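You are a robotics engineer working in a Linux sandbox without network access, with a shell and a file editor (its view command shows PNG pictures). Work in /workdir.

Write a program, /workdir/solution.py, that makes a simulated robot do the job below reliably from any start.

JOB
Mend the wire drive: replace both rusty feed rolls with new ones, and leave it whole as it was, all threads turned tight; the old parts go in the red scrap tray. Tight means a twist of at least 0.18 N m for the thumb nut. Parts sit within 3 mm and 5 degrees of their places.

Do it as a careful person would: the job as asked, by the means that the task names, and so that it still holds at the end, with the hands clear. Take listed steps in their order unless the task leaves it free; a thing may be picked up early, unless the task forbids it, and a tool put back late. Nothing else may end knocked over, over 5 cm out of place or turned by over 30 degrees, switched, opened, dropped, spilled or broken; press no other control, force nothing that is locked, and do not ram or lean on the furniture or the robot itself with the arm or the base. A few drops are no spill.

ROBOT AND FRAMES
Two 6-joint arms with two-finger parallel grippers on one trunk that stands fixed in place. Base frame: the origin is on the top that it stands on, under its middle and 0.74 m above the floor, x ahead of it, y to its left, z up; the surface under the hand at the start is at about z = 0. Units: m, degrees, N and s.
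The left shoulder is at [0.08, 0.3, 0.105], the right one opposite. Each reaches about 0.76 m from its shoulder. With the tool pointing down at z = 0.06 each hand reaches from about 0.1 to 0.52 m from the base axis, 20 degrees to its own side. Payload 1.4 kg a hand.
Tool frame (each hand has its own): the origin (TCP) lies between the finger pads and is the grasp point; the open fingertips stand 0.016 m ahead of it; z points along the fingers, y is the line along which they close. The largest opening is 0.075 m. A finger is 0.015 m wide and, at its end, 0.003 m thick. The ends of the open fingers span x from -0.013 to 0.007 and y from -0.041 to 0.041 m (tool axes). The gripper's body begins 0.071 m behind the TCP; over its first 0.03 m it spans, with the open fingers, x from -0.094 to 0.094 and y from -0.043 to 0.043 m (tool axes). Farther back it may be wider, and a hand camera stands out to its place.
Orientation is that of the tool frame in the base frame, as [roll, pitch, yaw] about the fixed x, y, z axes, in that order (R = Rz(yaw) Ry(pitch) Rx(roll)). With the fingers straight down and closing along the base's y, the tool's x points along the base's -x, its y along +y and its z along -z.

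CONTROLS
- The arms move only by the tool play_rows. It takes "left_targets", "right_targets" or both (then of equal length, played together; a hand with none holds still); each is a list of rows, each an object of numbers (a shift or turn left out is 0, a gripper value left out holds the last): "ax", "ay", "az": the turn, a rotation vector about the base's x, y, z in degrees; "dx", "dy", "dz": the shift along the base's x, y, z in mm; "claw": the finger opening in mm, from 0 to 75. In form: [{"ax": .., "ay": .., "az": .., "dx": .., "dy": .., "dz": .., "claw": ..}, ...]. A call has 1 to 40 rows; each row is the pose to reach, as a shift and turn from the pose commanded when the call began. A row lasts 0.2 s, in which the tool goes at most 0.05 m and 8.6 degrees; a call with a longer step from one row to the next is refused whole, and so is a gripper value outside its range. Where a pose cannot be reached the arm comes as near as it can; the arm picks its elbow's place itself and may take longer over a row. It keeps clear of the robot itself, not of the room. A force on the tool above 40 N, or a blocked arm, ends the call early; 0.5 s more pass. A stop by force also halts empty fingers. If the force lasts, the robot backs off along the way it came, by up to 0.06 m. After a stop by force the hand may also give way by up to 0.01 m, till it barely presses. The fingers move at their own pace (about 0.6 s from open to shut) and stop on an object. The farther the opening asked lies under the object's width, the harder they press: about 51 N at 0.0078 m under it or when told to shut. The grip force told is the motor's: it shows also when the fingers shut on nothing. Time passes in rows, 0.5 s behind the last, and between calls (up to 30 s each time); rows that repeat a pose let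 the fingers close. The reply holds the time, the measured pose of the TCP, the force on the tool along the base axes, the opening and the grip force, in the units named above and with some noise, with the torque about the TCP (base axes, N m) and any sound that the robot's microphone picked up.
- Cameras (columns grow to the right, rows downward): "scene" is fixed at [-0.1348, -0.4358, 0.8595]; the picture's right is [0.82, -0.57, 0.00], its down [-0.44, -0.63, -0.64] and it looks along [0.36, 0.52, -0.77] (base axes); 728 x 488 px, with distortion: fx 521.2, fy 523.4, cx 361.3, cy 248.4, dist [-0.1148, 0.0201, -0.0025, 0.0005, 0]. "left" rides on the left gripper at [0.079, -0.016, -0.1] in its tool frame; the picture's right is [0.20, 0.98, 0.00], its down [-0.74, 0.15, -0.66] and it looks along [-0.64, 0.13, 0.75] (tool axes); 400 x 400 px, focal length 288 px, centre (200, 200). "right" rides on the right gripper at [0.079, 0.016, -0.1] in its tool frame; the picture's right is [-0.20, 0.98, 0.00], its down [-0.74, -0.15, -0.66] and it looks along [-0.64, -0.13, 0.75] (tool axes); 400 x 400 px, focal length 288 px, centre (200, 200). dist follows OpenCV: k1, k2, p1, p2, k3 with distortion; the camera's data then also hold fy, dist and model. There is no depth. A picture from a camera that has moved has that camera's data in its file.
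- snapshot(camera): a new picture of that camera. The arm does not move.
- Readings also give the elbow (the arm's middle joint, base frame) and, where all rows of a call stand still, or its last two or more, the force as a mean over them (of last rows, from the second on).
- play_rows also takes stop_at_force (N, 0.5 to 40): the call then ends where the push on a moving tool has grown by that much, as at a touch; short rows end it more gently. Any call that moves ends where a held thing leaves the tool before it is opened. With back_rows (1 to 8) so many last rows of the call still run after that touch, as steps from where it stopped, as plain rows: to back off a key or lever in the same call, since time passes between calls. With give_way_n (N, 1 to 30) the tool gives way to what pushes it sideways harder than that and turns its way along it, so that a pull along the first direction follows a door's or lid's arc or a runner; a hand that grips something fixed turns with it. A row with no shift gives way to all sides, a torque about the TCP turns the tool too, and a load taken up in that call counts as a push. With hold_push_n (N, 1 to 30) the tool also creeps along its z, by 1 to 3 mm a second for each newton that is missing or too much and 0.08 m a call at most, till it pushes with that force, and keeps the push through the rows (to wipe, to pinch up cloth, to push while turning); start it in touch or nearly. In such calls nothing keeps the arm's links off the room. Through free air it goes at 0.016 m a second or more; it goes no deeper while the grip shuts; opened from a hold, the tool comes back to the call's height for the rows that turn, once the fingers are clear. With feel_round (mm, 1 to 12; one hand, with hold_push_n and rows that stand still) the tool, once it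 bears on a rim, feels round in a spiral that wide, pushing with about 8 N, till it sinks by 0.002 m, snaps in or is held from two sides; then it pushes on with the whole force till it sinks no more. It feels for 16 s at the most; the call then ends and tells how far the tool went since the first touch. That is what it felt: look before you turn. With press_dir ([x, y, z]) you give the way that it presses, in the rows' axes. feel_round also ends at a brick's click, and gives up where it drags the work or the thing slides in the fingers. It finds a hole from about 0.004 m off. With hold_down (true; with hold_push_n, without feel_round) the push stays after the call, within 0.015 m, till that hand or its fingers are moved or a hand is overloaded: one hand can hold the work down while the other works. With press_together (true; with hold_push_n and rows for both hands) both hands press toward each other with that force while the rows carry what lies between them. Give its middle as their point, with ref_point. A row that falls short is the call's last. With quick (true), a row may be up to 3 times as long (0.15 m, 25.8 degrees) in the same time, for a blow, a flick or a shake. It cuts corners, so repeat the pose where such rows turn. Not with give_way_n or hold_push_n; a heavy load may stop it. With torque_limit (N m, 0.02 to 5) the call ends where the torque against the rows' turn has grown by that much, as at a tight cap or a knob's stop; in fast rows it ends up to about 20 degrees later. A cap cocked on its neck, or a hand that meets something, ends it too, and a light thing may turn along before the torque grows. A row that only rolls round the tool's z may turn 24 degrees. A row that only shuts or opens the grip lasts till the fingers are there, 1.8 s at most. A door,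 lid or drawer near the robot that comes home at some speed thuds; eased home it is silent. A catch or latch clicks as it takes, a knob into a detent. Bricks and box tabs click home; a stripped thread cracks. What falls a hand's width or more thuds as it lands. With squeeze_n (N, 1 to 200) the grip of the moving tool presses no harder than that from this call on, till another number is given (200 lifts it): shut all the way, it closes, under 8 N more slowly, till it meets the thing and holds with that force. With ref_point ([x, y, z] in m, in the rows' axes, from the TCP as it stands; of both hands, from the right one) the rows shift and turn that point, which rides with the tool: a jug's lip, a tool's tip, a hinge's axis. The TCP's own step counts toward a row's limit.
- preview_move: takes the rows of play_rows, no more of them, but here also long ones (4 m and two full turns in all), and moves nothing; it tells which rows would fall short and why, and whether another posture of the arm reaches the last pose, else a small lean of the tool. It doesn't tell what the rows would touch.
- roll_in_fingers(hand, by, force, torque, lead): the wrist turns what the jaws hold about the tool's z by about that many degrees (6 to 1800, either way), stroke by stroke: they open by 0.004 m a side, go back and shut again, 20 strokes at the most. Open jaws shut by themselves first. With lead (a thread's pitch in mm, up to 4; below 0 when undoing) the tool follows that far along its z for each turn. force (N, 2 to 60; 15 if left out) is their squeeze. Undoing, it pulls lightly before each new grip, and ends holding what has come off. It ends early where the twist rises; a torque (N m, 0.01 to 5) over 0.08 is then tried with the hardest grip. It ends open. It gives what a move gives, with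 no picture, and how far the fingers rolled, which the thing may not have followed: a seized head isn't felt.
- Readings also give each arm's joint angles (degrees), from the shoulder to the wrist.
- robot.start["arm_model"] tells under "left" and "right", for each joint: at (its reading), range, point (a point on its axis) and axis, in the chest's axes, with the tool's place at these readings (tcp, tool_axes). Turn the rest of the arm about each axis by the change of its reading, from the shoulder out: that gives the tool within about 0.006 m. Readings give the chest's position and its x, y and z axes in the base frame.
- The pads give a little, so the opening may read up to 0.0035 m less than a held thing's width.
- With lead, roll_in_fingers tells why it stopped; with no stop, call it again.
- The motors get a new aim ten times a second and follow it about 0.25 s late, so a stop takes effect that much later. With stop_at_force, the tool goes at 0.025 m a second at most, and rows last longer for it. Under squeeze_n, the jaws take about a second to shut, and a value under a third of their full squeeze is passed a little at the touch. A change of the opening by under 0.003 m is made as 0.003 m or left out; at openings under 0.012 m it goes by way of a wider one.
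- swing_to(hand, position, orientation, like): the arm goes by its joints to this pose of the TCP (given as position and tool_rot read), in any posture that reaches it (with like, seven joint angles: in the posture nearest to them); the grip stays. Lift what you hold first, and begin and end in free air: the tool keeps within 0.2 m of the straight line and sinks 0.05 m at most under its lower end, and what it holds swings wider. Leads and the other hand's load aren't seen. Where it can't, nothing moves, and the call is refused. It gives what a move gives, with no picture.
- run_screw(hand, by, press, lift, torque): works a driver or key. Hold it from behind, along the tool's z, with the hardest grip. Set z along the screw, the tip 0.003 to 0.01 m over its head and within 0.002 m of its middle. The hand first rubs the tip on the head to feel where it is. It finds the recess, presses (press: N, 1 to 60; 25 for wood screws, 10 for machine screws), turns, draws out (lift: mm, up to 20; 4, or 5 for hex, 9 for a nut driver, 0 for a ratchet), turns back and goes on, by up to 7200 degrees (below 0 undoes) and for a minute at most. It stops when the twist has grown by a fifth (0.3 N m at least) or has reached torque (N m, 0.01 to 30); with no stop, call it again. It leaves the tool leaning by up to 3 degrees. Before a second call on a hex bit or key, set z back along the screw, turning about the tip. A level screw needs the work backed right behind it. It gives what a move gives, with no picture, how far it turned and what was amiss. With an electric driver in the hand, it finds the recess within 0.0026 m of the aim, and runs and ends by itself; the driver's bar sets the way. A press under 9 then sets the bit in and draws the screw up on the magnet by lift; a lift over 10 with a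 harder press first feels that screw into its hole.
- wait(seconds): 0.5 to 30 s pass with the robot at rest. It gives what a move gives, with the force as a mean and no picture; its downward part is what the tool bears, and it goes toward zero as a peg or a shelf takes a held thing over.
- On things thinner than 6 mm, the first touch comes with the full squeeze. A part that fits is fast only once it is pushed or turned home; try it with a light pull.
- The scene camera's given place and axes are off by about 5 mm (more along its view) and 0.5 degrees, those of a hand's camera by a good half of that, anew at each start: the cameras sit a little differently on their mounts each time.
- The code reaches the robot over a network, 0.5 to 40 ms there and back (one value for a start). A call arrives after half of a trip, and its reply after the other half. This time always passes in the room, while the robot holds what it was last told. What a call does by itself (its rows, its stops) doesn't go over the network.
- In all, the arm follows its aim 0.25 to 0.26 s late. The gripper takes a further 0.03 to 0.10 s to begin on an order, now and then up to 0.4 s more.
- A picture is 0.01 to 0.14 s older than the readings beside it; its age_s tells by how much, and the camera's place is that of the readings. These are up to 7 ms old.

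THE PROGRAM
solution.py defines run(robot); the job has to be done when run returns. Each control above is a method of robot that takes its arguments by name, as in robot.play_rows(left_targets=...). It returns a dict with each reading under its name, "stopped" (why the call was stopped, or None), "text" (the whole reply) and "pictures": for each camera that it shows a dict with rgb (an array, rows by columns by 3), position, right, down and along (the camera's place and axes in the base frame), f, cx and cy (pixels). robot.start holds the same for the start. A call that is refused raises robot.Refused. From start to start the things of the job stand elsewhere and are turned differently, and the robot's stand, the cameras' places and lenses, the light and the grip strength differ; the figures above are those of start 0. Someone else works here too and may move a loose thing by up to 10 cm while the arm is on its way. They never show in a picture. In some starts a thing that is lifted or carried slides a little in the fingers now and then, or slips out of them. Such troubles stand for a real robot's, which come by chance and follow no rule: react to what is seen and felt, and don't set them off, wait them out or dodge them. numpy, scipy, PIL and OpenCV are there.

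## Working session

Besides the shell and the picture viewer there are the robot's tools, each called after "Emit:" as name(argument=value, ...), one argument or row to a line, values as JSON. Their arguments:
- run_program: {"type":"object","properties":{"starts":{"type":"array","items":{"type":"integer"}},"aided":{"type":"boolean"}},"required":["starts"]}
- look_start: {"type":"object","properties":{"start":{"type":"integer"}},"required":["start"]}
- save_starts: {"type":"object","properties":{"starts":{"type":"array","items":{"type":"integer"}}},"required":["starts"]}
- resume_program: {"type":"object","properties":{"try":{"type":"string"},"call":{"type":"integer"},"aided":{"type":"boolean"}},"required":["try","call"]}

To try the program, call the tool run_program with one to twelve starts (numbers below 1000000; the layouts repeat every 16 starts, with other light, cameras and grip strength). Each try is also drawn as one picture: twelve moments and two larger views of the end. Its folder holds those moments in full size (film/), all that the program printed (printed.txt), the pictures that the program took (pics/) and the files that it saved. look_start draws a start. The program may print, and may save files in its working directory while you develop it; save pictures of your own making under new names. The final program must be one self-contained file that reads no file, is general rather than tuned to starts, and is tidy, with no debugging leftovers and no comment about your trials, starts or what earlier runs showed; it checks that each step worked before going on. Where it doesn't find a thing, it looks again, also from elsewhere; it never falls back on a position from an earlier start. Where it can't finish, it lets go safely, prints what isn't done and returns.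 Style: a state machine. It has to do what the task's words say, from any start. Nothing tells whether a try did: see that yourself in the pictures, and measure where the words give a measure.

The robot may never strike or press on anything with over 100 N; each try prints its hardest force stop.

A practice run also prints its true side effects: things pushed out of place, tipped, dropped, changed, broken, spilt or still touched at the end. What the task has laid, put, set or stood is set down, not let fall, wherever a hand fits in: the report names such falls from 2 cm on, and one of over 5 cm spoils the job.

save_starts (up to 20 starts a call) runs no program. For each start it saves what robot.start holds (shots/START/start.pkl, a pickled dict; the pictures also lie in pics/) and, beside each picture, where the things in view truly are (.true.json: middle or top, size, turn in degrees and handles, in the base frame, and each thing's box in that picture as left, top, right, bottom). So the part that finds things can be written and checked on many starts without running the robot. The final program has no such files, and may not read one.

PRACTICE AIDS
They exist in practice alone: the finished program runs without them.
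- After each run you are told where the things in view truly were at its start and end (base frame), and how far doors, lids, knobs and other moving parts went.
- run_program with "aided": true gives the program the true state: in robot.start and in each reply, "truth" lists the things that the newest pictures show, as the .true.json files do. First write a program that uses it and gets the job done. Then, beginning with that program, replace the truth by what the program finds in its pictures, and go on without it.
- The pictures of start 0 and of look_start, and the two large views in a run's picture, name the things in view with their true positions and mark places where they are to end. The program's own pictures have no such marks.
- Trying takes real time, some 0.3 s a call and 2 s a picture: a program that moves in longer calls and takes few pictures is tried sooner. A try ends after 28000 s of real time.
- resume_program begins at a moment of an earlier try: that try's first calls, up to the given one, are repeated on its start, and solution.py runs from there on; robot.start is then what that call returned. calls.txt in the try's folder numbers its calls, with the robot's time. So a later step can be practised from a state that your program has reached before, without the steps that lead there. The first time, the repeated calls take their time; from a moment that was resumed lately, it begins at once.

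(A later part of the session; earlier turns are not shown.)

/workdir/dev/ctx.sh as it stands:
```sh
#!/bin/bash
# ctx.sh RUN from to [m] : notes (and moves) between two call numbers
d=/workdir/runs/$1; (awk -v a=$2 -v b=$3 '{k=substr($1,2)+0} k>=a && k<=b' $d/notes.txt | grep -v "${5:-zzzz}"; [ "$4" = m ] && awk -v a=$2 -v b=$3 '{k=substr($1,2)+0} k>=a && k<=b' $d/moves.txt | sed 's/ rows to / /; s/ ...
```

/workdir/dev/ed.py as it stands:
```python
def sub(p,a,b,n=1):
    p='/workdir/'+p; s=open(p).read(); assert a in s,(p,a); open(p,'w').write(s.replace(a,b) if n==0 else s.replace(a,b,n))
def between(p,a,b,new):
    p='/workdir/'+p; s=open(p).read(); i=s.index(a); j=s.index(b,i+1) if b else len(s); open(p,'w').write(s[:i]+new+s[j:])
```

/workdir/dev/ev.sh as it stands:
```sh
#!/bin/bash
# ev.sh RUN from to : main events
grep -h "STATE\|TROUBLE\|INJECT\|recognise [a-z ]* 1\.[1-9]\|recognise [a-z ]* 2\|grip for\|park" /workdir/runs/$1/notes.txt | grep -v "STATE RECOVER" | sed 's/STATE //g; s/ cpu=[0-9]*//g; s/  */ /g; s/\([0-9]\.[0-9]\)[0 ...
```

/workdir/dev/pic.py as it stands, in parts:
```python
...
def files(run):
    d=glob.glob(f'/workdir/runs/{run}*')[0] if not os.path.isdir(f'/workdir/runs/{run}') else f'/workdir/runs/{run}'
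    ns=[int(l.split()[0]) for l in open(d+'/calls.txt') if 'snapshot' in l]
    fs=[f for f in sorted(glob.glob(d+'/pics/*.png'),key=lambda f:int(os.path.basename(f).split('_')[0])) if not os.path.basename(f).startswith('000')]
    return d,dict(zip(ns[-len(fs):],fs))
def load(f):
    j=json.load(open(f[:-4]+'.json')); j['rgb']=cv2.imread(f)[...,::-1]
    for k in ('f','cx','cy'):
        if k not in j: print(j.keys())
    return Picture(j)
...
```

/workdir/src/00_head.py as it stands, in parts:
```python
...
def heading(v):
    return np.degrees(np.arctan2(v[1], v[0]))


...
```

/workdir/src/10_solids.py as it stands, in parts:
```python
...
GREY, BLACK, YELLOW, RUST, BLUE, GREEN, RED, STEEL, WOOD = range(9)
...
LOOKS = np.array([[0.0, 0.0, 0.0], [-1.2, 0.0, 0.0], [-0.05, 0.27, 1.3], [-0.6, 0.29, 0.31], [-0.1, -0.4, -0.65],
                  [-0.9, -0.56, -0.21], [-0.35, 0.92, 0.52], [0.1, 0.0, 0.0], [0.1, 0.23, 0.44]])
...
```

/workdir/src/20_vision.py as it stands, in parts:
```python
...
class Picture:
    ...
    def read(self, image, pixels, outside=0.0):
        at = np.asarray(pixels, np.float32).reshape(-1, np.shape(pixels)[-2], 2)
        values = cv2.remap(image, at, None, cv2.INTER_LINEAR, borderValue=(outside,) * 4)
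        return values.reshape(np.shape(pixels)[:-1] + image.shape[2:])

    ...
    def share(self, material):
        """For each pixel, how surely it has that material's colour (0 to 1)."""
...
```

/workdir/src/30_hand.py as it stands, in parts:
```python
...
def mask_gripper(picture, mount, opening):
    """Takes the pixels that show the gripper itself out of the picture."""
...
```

View /workdir/dev/m.png

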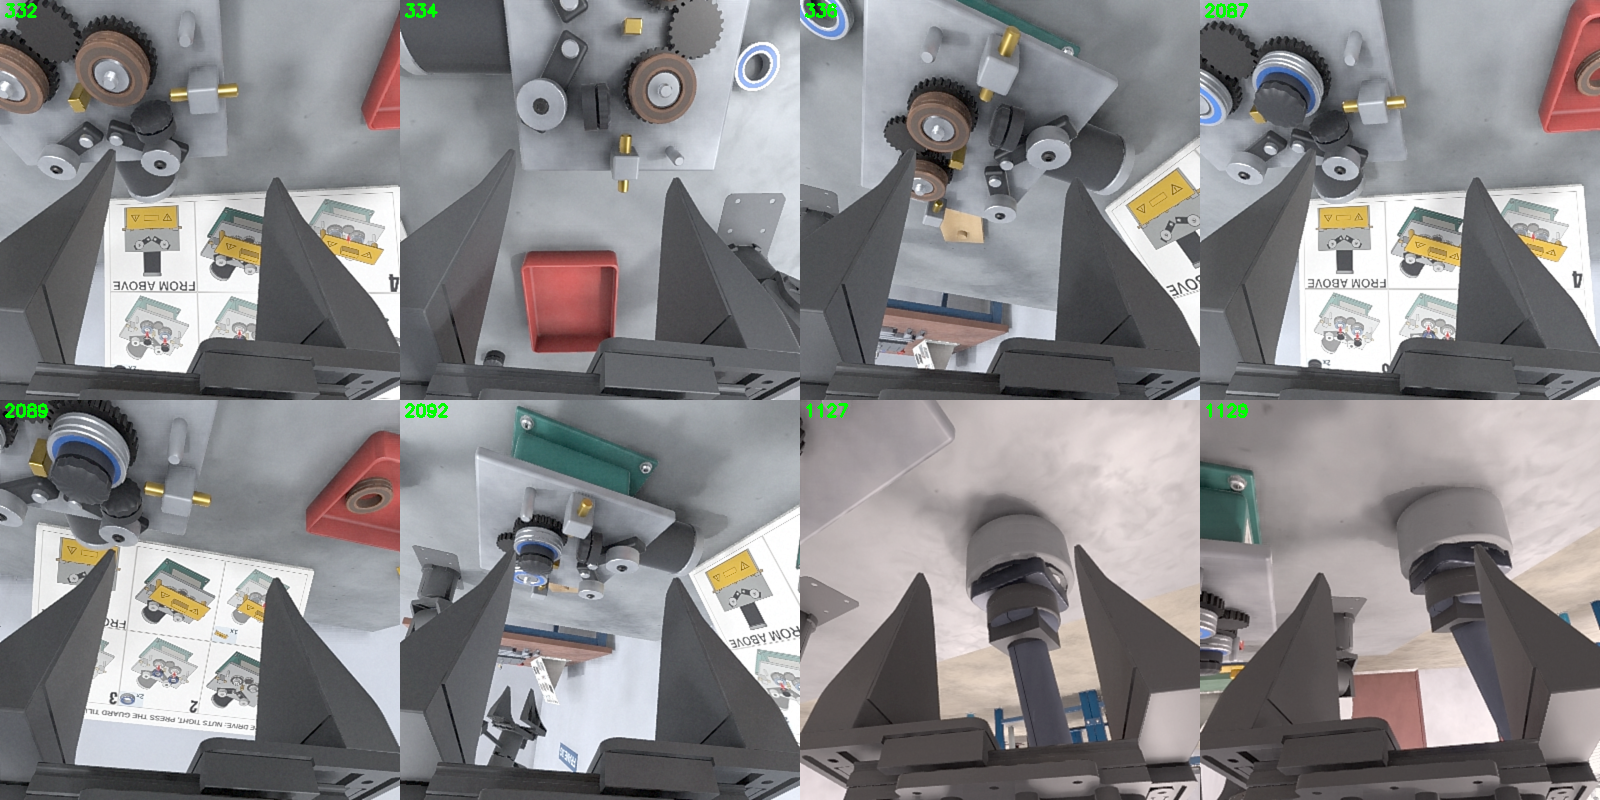

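```bash
cd /workdir; for r in 71 69 64 67; do echo == $r; grep "TROUBLE\|INJECT" runs/027_start$r/notes.txt | cut -c1-100; done; n=$(grep "can't be made out" runs/027_start71/notes.txt | head -1 | cut -d' ' -f1 | tr -d '#'); dev/ctx.sh 027_start71 $((n-16)) $((n+12)) - "locate [rsnp]" | cut -c1-130;  dev/ctx.sh 027_start68 882 921 - "locate [rspt]" | cut -c1-130; dev/ctx.sh 027_start46 985 1034 - "locate [rspt]\|lower" | cut -c1-130
```

```text
== 71
#0 INJECT budget 3
#161 TROUBLE NUT_OFF the thumb nut can't be made out
#238 INJECT thumb nut rise [306.   62.3 128.3]
#240 TROUBLE NUT_OFF injected slip
#321 INJECT rusty roll rise [306.9  61.4 115.7]
#323 TROUBLE SCRAP_ROLL injected slip
#376 INJECT new roll rise [238.2 -30.3   4.2]
#378 TROUBLE ROLL_ON injected slip
== 69
#0 INJECT budget 3
#313 INJECT rusty roll rise [309.6 -64.1 113.5]
#315 TROUBLE SCRAP_ROLL injected slip
#368 INJECT rusty roll rise [ 308.7 -130.   115.9]
#370 TROUBLE SCRAP_ROLL injected slip
#435 TROUBLE ROLL_ON the new roll can't be made out beside its seat
#512 INJECT new roll travel [ 324.4 -235.   164.1]
#514 TROUBLE ROLL_ON injected slip
== 64
#0 INJECT budget 3
#538 INJECT thumb nut rise [ 241.4 -504.     0.9]
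#540 TROUBLE NUT_ON injected slip
#699 INJECT guard rise [220.6 529.5  25.8]
#701 TROUBLE GUARD_ON injected slip
== 67
#0 INJECT budget 3
#234 INJECT thumb nut rise [295.7 -33.5 126.7]
#236 TROUBLE NUT_OFF injected slip
#377 TROUBLE ROLL_ON the new roll is not where it was
#567 INJECT thumb nut rise [ 239.3 -500.4   10.5]
#569 TROUBLE NUT_ON injected slip
#599 INJECT thumb nut travel [316.3 -64.5 163.2]
#601 TROUBLE NUT_ON injected slip
#1051 TROUBLE NUT_ON the thumb nut is not where it was
#1521 TROUBLE NUT_ON the thumb nut can't be made out
#145 lifted lag [-0.4 0.1 0.5] 0.0267
#146 grip 0.76 25 [-0.1 -0.1 0.6 0.1 -0.6 0. ]
#146 drive 0.70 270 jump [-0. -1.1 -1. 0.4 0.1 0. ]
#146 park thumb nut [160. 60. 0.] -101.24015910240203 tilt 0
#148 grip 0.80 26 [-0.1 0. 0.2 0.1 -0.6 0. ]
#151 lower z 29.5 lag [-0. 0.3 2.3] F [-0.8, -0.1, -0.2]
#152 lower z 26.2 lag [0.5 -0.3 2. ] F [0.3, -0.9, 1.0]
#153 lower z 23.5 lag [0.1 0.4 2.2] F [-0.2, -1.0, 0.7]
#154 lower z 21.9 lag [-0.2 -0.1 3.6] F [0.7, -1.8, 3.9]
#155 lower z 21.7 lag [-0.1 -0.2 6.4] F [0.0, -1.9, 5.7]
#155 set down at [159.9 59.9 1.4]
#159 locate thumb nut 0.68 39 at [159.1 60.5 9.2] tilt 0 err [3.1 -7.5 0.2] t0
#159 STATE NUT_OFF t=310 cpu=28
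#159 stroke left -100 100
#161 drive 0.60 213 jump [0. 0. -0. 0. 0. -0.]
#161 TROUBLE NUT_OFF the thumb nut can't be made out
#161 STATE RECOVER t=315 cpu=29
#165 drive 0.63 188 jump [-0.7 -0.9 0.8 0.2 -0.1 0. ]
#165 locate thumb nut 0.85 16 at [158. 64. 8.2] tilt 0 err [2. -4. -0.8] t0
#165 STATE NUT_OFF t=319 cpu=31
#165 stroke left -100 100
#167 drive 0.62 220 jump [-0.7 0.5 -0.5 -0.2 0.1 0.1]
#173 drive 0.60 260 jump [0. 0. 0. 0. 0. 0.]
#173 locate thumb nut 0.83 26 at [156.4 63.2 7.7] tilt 0 err [0.4 -4.8 -1.3] t0
#173 hover error [0.2 0.6 -0.1] 0.12152230310885098
#882 STATE ROLL_ON t=2423 cpu=632
#882 grip for new roll 6.195707894351258 ('left', 'rel lean 25', 'world lean 25', 'heading -135', 0.04)
#885 drive 0.67 77 jump [-0.7 -0.1 1.5 0.2 -0.1 -0.2]
#885 locate new roll 0.84 50 at [163.3 -10.6 3.1] tilt 0 err [-8.7 -3.6 -2.9] t0
#893 locate new roll 0.84 55 at [162.4 -10.8 -0.5] tilt 0 err [-9.6 -3.8 -6.5] t0
#893 hover error [-2.6 -0.2 -56.9] 5.723503660197361
#900 locate new roll 0.84 54 at [161.8 -10.2 -1.3] tilt 0 err [-10.2 -3.2 -7.3] t0
#900 hover error [-2.4 0. -56.7] 6.124258971732233
#907 locate new roll 0.84 55 at [162.1 -10.1 -1.5] tilt 0 err [-9.9 -3.1 -7.5] t0
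#907 hover error [-2.3 0.1 -56.8] 6.42739679308566
#914 locate new roll 0.84 55 at [161.9 -9.7 -1.2] tilt 0 err [-10.1 -2.7 -7.2] t0
#914 hover error [-2.3 0.1 -56.5] 6.512670353605671
#921 locate new roll 0.84 55 at [162.1 -9.6 -1.5] tilt 0 err [-9.9 -2.6 -7.5] t0
#921 hover error [-2.3 0.2 -56.5] 6.589849988738723
#921 TROUBLE ROLL_ON the left hand does not get to its place
#921 STATE RECOVER t=2465 cpu=638
#986 drive 0.70 105 jump [-0.2 -0.2 -0.1 0. -0.1 0. ]
#986 locate guard 0.81 198 at [524.8 200.2 35. ] tilt 179 err [2.8 -4.8 2. ] t180
#986 hover error [0.3 -0.5 1. ] 0.17310460902380298
#987 down lag [-0.2 0.9 2.6]
#988 down lag then [0.8 -0.6 0.3]
#991 lifted lag [-2.6 0.4 -8. ] 0.0152
#992 grip 0.82 185 [0. 0.7 -1.7 0.6 0.3 0.1]
#992 drive 0.71 110 jump [0.4 0.6 0. -0.1 0.1 -0. ]
#992 park guard [240. 460. 0.] 138.95076270549734 tilt 100
#995 grip 0.74 176 [10.1 2.2 -7.4 -8.8 -2.9 -16.5]
#1004 set down at [215.7 481.5 58.6]
#1010 search guard [215.7 481.5 23.2] 3 342
#1018 recognise guard 1.80 0.98 t179 h153 at [289.8 427.7 33.6] tilt 179 err [-0.2 -3.3 0.6] t180
#1018 grip for guard inf None
#1018 grip for guard 13.558418740486298 ('left', 'rel lean 130', 'world lean 49', 'heading -42', 0.015)
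#1020 TROUBLE GUARD_ON the guard can't be made out
#1020 STATE RECOVER t=1463 cpu=163
#1024 STATE FIND_PARTS t=1467 cpu=164
#1026 search guard [290.5 427.3 23.2] 3 342
#1034 recognise guard 1.81 0.98 t179 h148 at [288.6 428.8 35.5] tilt 179 err [-1.4 -2.2 2.5] t180
#1034 STATE GUARD_ON t=1490 cpu=170
#1034 grip for guard inf None
#1034 grip for guard 13.65283079422753 ('left', 'rel lean 130', 'world lean 49', 'heading -222', 0.015)
```

```bash
cd /workdir; dev/ctx.sh 027_start68 882 897 m "locate" | cut -c1-190; grep -h "joints allow" runs/027_start68/*.txt | head -3; sed -n 886,888p runs/027_start68/calls.txt | cut -c1-300; grep -h " drive 0" runs/02[57]_start*/notes.txt | awk '{a=int($3*20)/20; c=($4>120)?"big":(($4>40)?"mid":"small"); n[a" "c]++} END{for(k in n) print k,n[k]}' | sort -n | tr '\n' ';'
```

```text
#882 STATE ROLL_ON t=2423 cpu=632
#882 grip for new roll 6.195707894351258 ('left', 'rel lean 25', 'world lean 25', 'heading -135', 0.04)
#883 l 40 [-25. -209.7 132.8 -17.3 -11.2 173.7 75. ] | p [294.2 116.4 177.3] j [52.2 9.7 84.9 84.8 103.6 -51.6] w 75.1 F [-0.7, 3.0, -0.6]
#884 l 10 [-123.5 -125. -67.1 16.3 -1. -28.9 75. ] | p [172.4 -9.6 111.9] j [85.5 30.1 77.8 87.3 110.3 -47. ] w 75.1 F [0.3, 11.0, -2.6]
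#885 drive 0.67 77 jump [-0.7 -0.1 1.5 0.2 -0.1 -0.2]
#886 l 1 [0. 0. 0. 0. 0. 0. 54.] | p [173.2 -9.6 111.8] j [85.4 30.2 77.7 87.4 110.3 -46.8] w 54.0 F [0.3, 1.3, -0.3]
#887 l 4 [-0.7 1.1 -72.3 1.1 0.1 0.3] | p [171.6 -10.2 89.6] j [87.8 30.7 84.1 81.2 115.5 -45.1] w 53.6 F [-8.0, -2.8, 20.5]
#888 l 1 [-1.9 -0.4 -12. 0.5 3. 2.1] | p [171.3 -10.5 89.2] j [87.7 31.3 83.3 81.8 115.2 -44.6] w 53.6 F [-10.1, 0.7, 22.4]
#889 l 1 [-1.6 -0.1 0. 0.3 0. 0.9] | p [171.1 -10.7 89.4] j [87.7 31.9 82.5 82.7 115.2 -44.1] w 53.6 F [-9.4, -2.2, 22.7]
#890 l 1 [-1.5 0. 0. -0.1 -0. 0. ] | p [171.2 -10.9 89.6] j [87.7 32. 82.4 82.7 115.2 -43.9] w 53.6 F [-10.4, -0.2, 22.4]
#891 l 1 [-1.6 0.2 0. -0. -0. 0. ] | p [171. -10.9 89.6] j [87.7 32. 82.4 82.7 115.2 -43.9] w 53.6 F [-9.6, -1.3, 23.2]
#892 l 1 [-1.4 0.2 0. -0. -0. 0. ] | p [170.9 -10.6 89.3] j [87.7 32. 82.5 82.6 115.2 -43.6] w 53.6 F [-8.3, -3.4, 23.4]
#893 hover error [-2.6 -0.2 -56.9] 5.723503660197361
#894 l 1 [-0.9 -0.1 -3.8 -0. 0. 0. ] | p [170.7 -10.1 88.3] j [87.7 32. 82.8 82.5 115.2 -43.5] w 53.6 F [-8.7, -3.8, 25.1]
#895 l 1 [-1.9 -0.6 0. -0.1 -0. 0. ] | p [170.9 -10.7 88.7] j [87.7 32. 82.6 82.5 115.3 -43.4] w 53.6 F [-9.6, -1.5, 25.3]
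#896 l 1 [-2.1 -0.1 0. 0.1 0. -0. ] | p [170.3 -10.2 88.4] j [87.8 32. 82.7 82.5 115.3 -43.2] w 54.0 F [-7.0, -2.9, 24.0]
#897 l 1 [-0.1 -0.5 0. 0. 0. -0. ] | p [170.3 -10.2 88.4] j [87.8 32. 82.8 82.5 115.4 -43.2] w 54.0 F [-6.9, -2.9, 24.0]
886 2439.0 s play_rows
887 2440.3 s play_rows
888 2441.1 s play_rows
0.3 mid 1;0.4 mid 1;0.45 big 1;0.45 small 3;0.5 big 2;0.5 mid 4;0.5 small 4;0.55 big 10;0.55 mid 3;0.55 small 2;0.6 big 69;0.6 mid 16;0.65 big 337;0.65 mid 50;0.7 big 886;0.7 mid 83;0.7 small 1;0.75 big 547;0.75 mid 26;0.75 small 2;0.8 big 427;0.8 mid 30;0.8 small 1;0.85 big 1;
```

```bash
cd /workdir; python3 dev/pic.py 027_start68 3 500 885:drive 893:drive 921
```

```text
(no output)
```

View /workdir/dev/m.png

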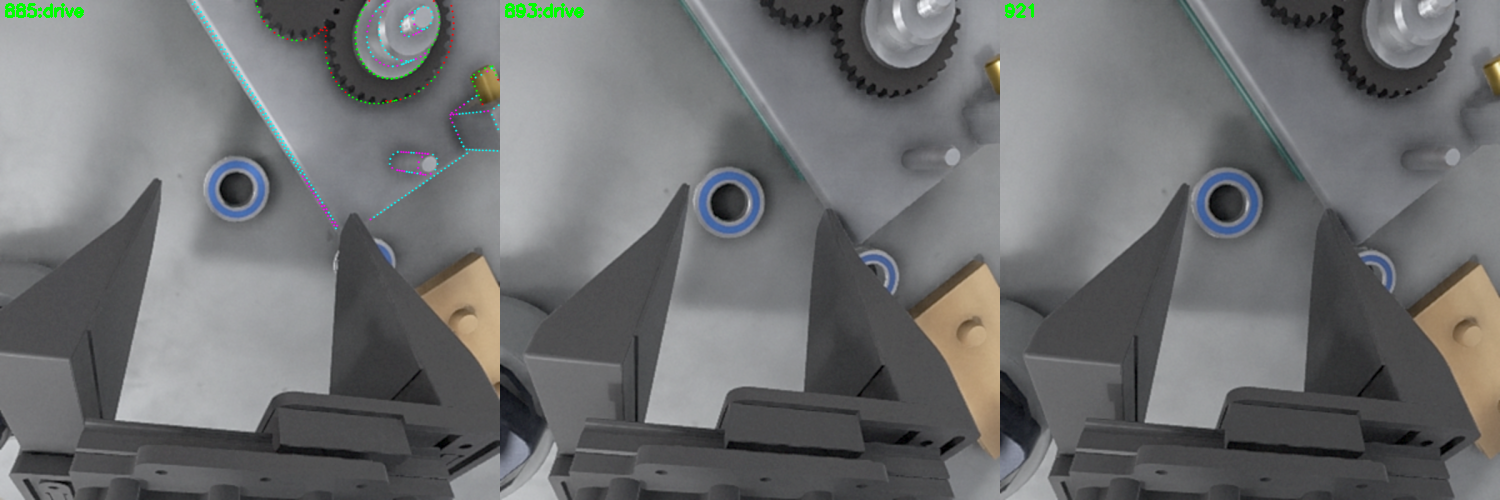

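```bash
cd /workdir; dev/ev.sh 027_start64 690 900; dev/ctx.sh 027_start64 701 722 - "locate [rsptn]" | cut -c1-170 | head -20; grep "recognise" runs/027_start64/notes.txt | cut -c1-150;  dev/ev.sh 027_start67 560 | head -40;  python3 dev/pic.py 027_start69 3 400 433:grip:z 435:grip:z 440:grip:z
```

```text
#699 INJECT guard rise [220.6 529.5 25.8]
#701 TROUBLE GUARD_ON injected slip
#706 FIND_PARTS t=1021
#889 FIND_PARTS t=1517
#701 TROUBLE GUARD_ON injected slip
#701 STATE RECOVER t=1016 cpu=82
#706 STATE FIND_PARTS t=1021 cpu=82
#708 search guard [221.2 530.3 23.2] 3 345
#716 recognise guard 0.53 0.43 t73 h91 at [234.8 519.4 5.8] tilt 73 err [4.8 -7.6 -27.2] t0
#722 recognise guard 0.53 0.30 t82 h85 at [243.9 510. -1.5] tilt 82 err [13.9 -17. -34.5] t0
#722 search guard [515.3 -12.7 46.5] 1 336
#716 recognise guard 0.53 0.43 t73 h91 at [234.8 519.4   5.8] tilt 73 err [  4.8  -7.6 -27.2] t0
#722 recognise guard 0.53 0.30 t82 h85 at [243.9 510.   -1.5] tilt 82 err [ 13.9 -17.  -34.5] t0
#730 recognise guard 0.54 0.47 t156 h-7 at [505.6 -50.9  10.6] tilt 156 err [ 275.6 -577.9  -22.4] t0
#740 recognise guard 0.56 0.24 t53 h88 at [225.9 505.5  19.1] tilt 53 err [ -4.1 -21.5 -13.9] t0
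#757 recognise guard 0.56 0.38 t68 h122 at [236.7 502.3  13.7] tilt 68 err [  6.7 -24.7 -19.3] t0
#770 recognise guard 0.42 0.29 t93 h-103 at [241.4 539.   29.1] tilt 93 err [11.4 12.  -3.9] t0
#899 recognise guard 0.45 0.32 t118 h-106 at [251.7 546.9   1.8] tilt 118 err [ 21.7  19.9 -31.2] t0
#905 recognise guard 0.42 0.20 t89 h-95 at [259.4 545.8   7.5] tilt 89 err [ 29.4  18.8 -25.5] t0
#915 recognise guard 0.65 0.55 t95 h6 at [509.2 -35.8 -18.4] tilt 95 err [ 279.2 -562.8  -51.4] t0
#567 INJECT nut rise [ 239.3 -500.4 10.5]
#569 TROUBLE NUT_ON injected slip
#573 PUT_ASIDE t=961
#573 park nut [ 200. -500. 0.] -53.1 tilt 0
#585 NUT_ON t=972
#585 grip for nut 1.2 (right, r0, w0, h-53, 0.029)
#599 INJECT nut travel [316.3 -64.5 163.2]
#601 TROUBLE NUT_ON injected slip
#606 FIND_PARTS t=1000
#1004 grip for guard 0.1 (left, r0, w0, h86, 0.05)
#1017 park guard [360. 500. 0.] 70.7 tilt 0
#1032 FIND_PARTS t=2344
#1049 NUT_ON t=2404
#1049 grip for nut inf None
#1049 grip for nut 9.4 (right, r50, w5, h-104, 0.029)
#1051 TROUBLE NUT_ON the nut is not where it was
#1055 FIND_PARTS t=2418
#1172 recognise nut 1.14 0.35 t89 h119 | 0.92 0.35 t91 h-61 at [313.7 -44.6 73.4] tilt 89 err [ 9.7 -77.6 -36.6] t0
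#1425 FIND_PARTS t=3696
#1431 FIND_PARTS t=3706
#1441 recognise rusty roll 1.27 0.70 t8 h-60 at [356.4 321.6 -1.6] tilt 8 err [-13.6 -3.4 -11.6] t0
#1441 FIND_PARTS t=3727
#1518 NUT_ON t=3968
#1518 grip for nut inf None
#1518 grip for nut 14.4 (left, r10, w24, h7, 0.029)
#1521 TROUBLE NUT_ON the nut cant be made out
#1525 FIND_PARTS t=3982
#1717 recognise nut 1.19 0.54 t2 h-180 | 0.98 0.51 t90 h29 at [333.6 53.3 85.8] tilt 2 err [-9.4 -3.7 -1.2] t0
#1717 CLEAR_DRIVE t=4675
#1717 grip for nut 1.7 (left, r0, w2, h-10, 0.029)
#1732 park nut [160. 540. 0.] 71.4 tilt 0
#1746 NUT_ON t=4718
#1746 grip for nut inf None
#1746 grip for nut 1.4 (left, r0, w0, h72, 0.029)
#1760 park nut [140. 40. 0.] -76.8 tilt 0
#1773 grip for nut 1.6 (right, r0, w0, h83, 0.029)
#1820 TIGHTEN t=4811
#1883 GUARD_ON t=4915
#1883 grip for guard 1.3 (left, r20, w20, h71, 0.05)
#1926 PRESS_GUARD t=4961Traceback (most recent call last):
  File "/workdir/dev/pic.py", line 18, in <module>
    n,_,tag=a.partition(':'); n=int(n); tag,_,zoom=tag.partition(':'); pic=load(fs[n]); s=2 if not zoom else 4
                                                                                ~~^^^
KeyError: 440
```

View /workdir/dev/m.png

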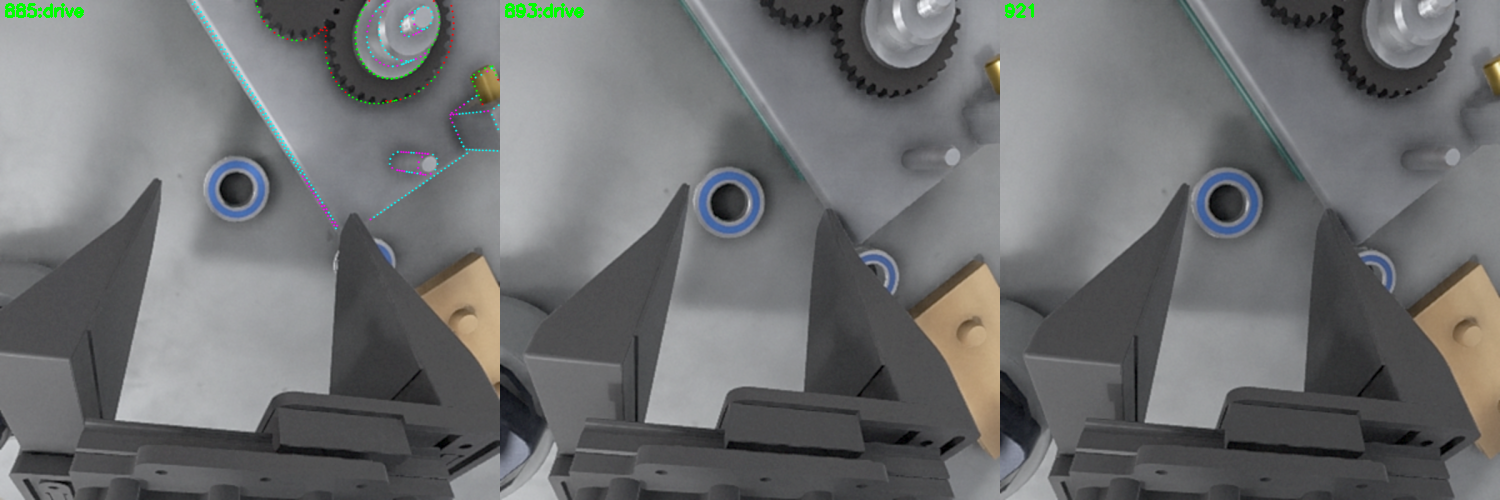

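```bash
cd /workdir; python3 - <<'E'
import sys; sys.path.insert(0,'dev')
from ed import *
sub('dev/pic.py',"n=int(n); tag","n=min(fs,key=lambda k:abs(k-int(n))); tag")
E
python3 dev/pic.py 027_start69 2 400 433:grip:z 435:grip:z; cp dev/m.png dev/m0.png; python3 dev/pic.py 027_start64 2 400 712 714; python3 -c "
import cv2,numpy as np
cv2.imwrite('/workdir/dev/m.png',np.hstack([cv2.imread('/workdir/dev/m0.png'),cv2.imread('/workdir/dev/m.png')]))"; grep "locate guard" runs/027_start64/notes.txt | tail -22 | head -12 | cut -c1-120
```

```text
#65 locate guard 0.83 353 at [218.8 519.6  32.1] tilt 2 err [-11.2  -8.4  -0.9] t0
#686 locate guard 0.84 346 at [220.4 529.6  33.1] tilt 2 err [-9.6  1.6  0.1] t0
#692 locate guard 0.82 349 at [221.4 528.5  33.3] tilt 3 err [-8.6  0.5  0.3] t0
#899 locate guard 0.55 193 at [245.1 527.9  32.4] tilt 1 err [15.1  0.9 -0.6] t0
#909 locate guard 0.23 52 at [510.5   4.3  15. ] tilt 3 err [ 280.5 -522.7  -18. ] t0
#911 locate guard 0.18 41 at [504.5   4.6  20.6] tilt 2 err [ 274.5 -522.4  -12.4] t0
#915 locate guard 0.20 45 at [504.1   3.5  21. ] tilt 1 err [ 274.1 -523.5  -12. ] t0
#917 locate guard 0.19 41 at [502.2   5.1  21.5] tilt 2 err [ 272.2 -521.9  -11.5] t0
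#921 locate guard 0.83 239 at [223.  526.   32.9] tilt 2 err [-7.  -1.  -0.1] t0
#923 locate guard 0.81 240 at [222.9 526.4  32.8] tilt 1 err [-7.1 -0.6 -0.2] t0
#925 locate guard 0.83 322 at [222.4 528.   32.8] tilt 2 err [-7.6  1.  -0.2] t0
#929 locate guard 0.83 354 at [221.8 528.4  33.1] tilt 2 err [-8.2  1.4  0.1] t0
```

View /workdir/dev/m.png

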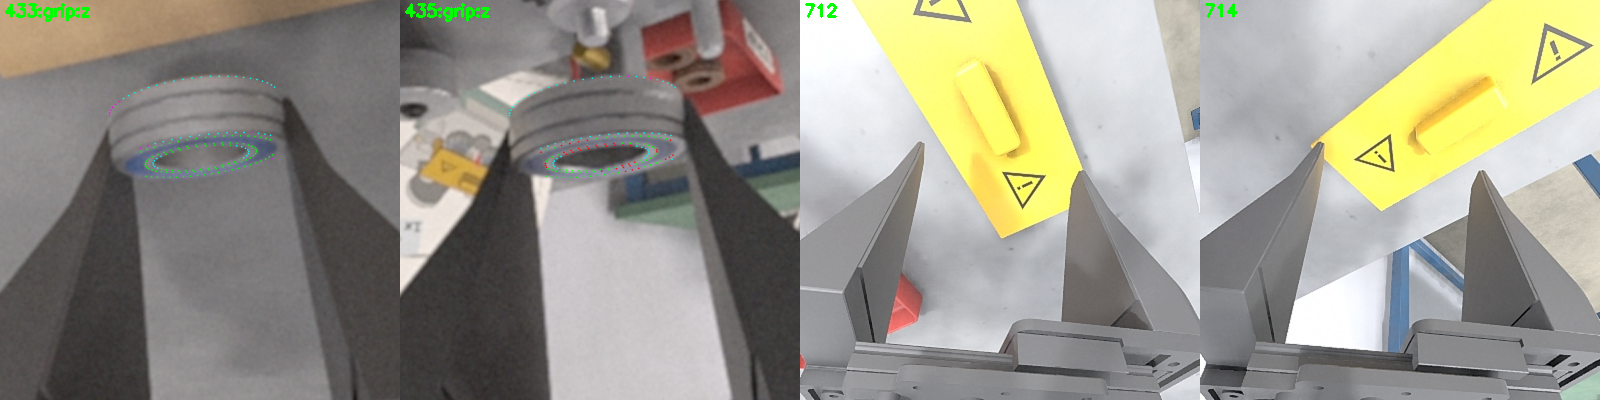

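```bash
cd /workdir; cat > /tmp/c.py <<'E'
exec(open('/workdir/dev/pic.py').read().split("if __name__")[0])
d,fs=files('027_start64')
kept=pickle.load(open(d+'/kept.pkl','rb')); k=[k for k in kept if k['side']=='left'][-1]
for n in (708,712,714,716,921):
    pic=load(fs[n]); mask_gripper(pic,k['mount'],0.075)
    b,r,y=np.moveaxis(pic.look,-1,0); m=(y>0.45)&pic.free&(b>-0.5)
    hue=np.degrees(np.arctan2(y,r))
    print(n,m.sum(),'share',(pic.share(YELLOW)[m]>0.5).mean().round(2),'hue',np.percentile(hue[m],[5,25,50,75,95]),'chroma',np.percentile(np.hypot(r,y)[m],[5,50,95]),'rgb',np.median(pic.rgb[m],0),'target',heading(LOOKS[YELLOW,1:]))
# all saved starts: hue of strongly yellow pixels in the first hand views
for run in sorted(glob.glob('/workdir/runs/02[57]_start*')):
    d,fs=files(os.path.basename(run)); out=[]
    for n in list(fs)[:12]:
        if 'scene' in fs[n]: continue
        pic=load(fs[n]); b,r,y=np.moveaxis(pic.look,-1,0); m=(y>0.55)&(b>-0.5)&(r<0.6*y)
        if m.sum()>5000: out.append([np.median(np.degrees(np.arctan2(y,r))[m]),(pic.share(YELLOW)[m]>0.5).mean(),(pic.rgb[m][:,0]>248).mean()])
    out=np.array(out); print(run[-11:],'hue %.0f-%.0f share min %.2f clipped %.2f'%(out[:,0].min(),out[:,0].max(),out[:,1].min(),out[:,2].max()),end=' | ')
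E
python3 /tmp/c.py
```

```text
708 2227 share 0.84 hue [29.8  74.67 78.11 79.84 80.72] chroma [0.54 1.14 1.51] rgb [165. 124.  41.] target 78.26691584358777
712 28510 share 0.22 hue [80.51 88.21 88.76 88.97 89.11] chroma [0.69 1.06 1.32] rgb [255. 255.  86.] target 78.26691584358777
714 30900 share 0.12 hue [81.19 89.42 89.56 89.62 89.69] chroma [0.72 1.02 1.33] rgb [255. 255.  87.] target 78.26691584358777
716 31776 share 0.2 hue [79.48 88.15 88.82 89.08 89.21] chroma [0.53 0.95 1.25] rgb [255. 255.  96.] target 78.26691584358777
921 19761 share 0.65 hue [77.33 79.47 83.82 88.14 88.74] chroma [0.49 1.01 1.3 ] rgb [255. 232.  85.] target 78.26691584358777
025_start32 hue 78-79 share min 0.99 clipped 0.01 | 025_start33 hue 78-80 share min 1.00 clipped 0.02 | 025_start34 hue 79-79 share min 0.99 clipped 0.16 | 025_start35 hue 79-81 share min 0.99 clipped 0.53 | 025_start37 hue 75-80 share min 0.99 clipped 0.27 | 025_start39 hue 78-79 share min 1.00 clipped 0.07 | 025_start42 hue 79-80 share min 1.00 clipped 0.04 | 025_start43 hue 76-79 share min 0.97 clipped 0.04 | 025_start46 hue 79-80 share min 0.99 clipped 0.00 | 025_start47 hue 78-79 share min 1.00 clipped 0.12 | 025_start48 hue 78-80 share min 0.99 clipped 0.01 | 025_start49 hue 79-81 share min 1.00 clipped 0.47 | 027_start35 hue 79-83 share min 0.99 clipped 0.71 | 027_start42 hue 79-80 share min 1.00 clipped 0.01 | 027_start43 hue 77-79 share min 0.96 clipped 0.14 | 027_start46 hue 76-80 share min 0.99 clipped 0.01 | 027_start64 hue 77-88 share min 0.49 clipped 0.87 | 027_start65 hue 79-80 share min 0.99 clipped 0.46 | 027_start66 hue 77-81 share min 0.96 clipped 0.53 | 027_start67 hue 76-79 share min 0.99 clipped 0.01 | 027_start68 hue 76-79 share min 0.97 clipped 0.29 | 027_start69 hue 78-80 share min 0.99 clipped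 0.32 | 027_start71 hue 76-79 share min 1.00 clipped 0.05 | 027_start72 hue 78-81 share min 0.99 clipped 0.74 | 
```

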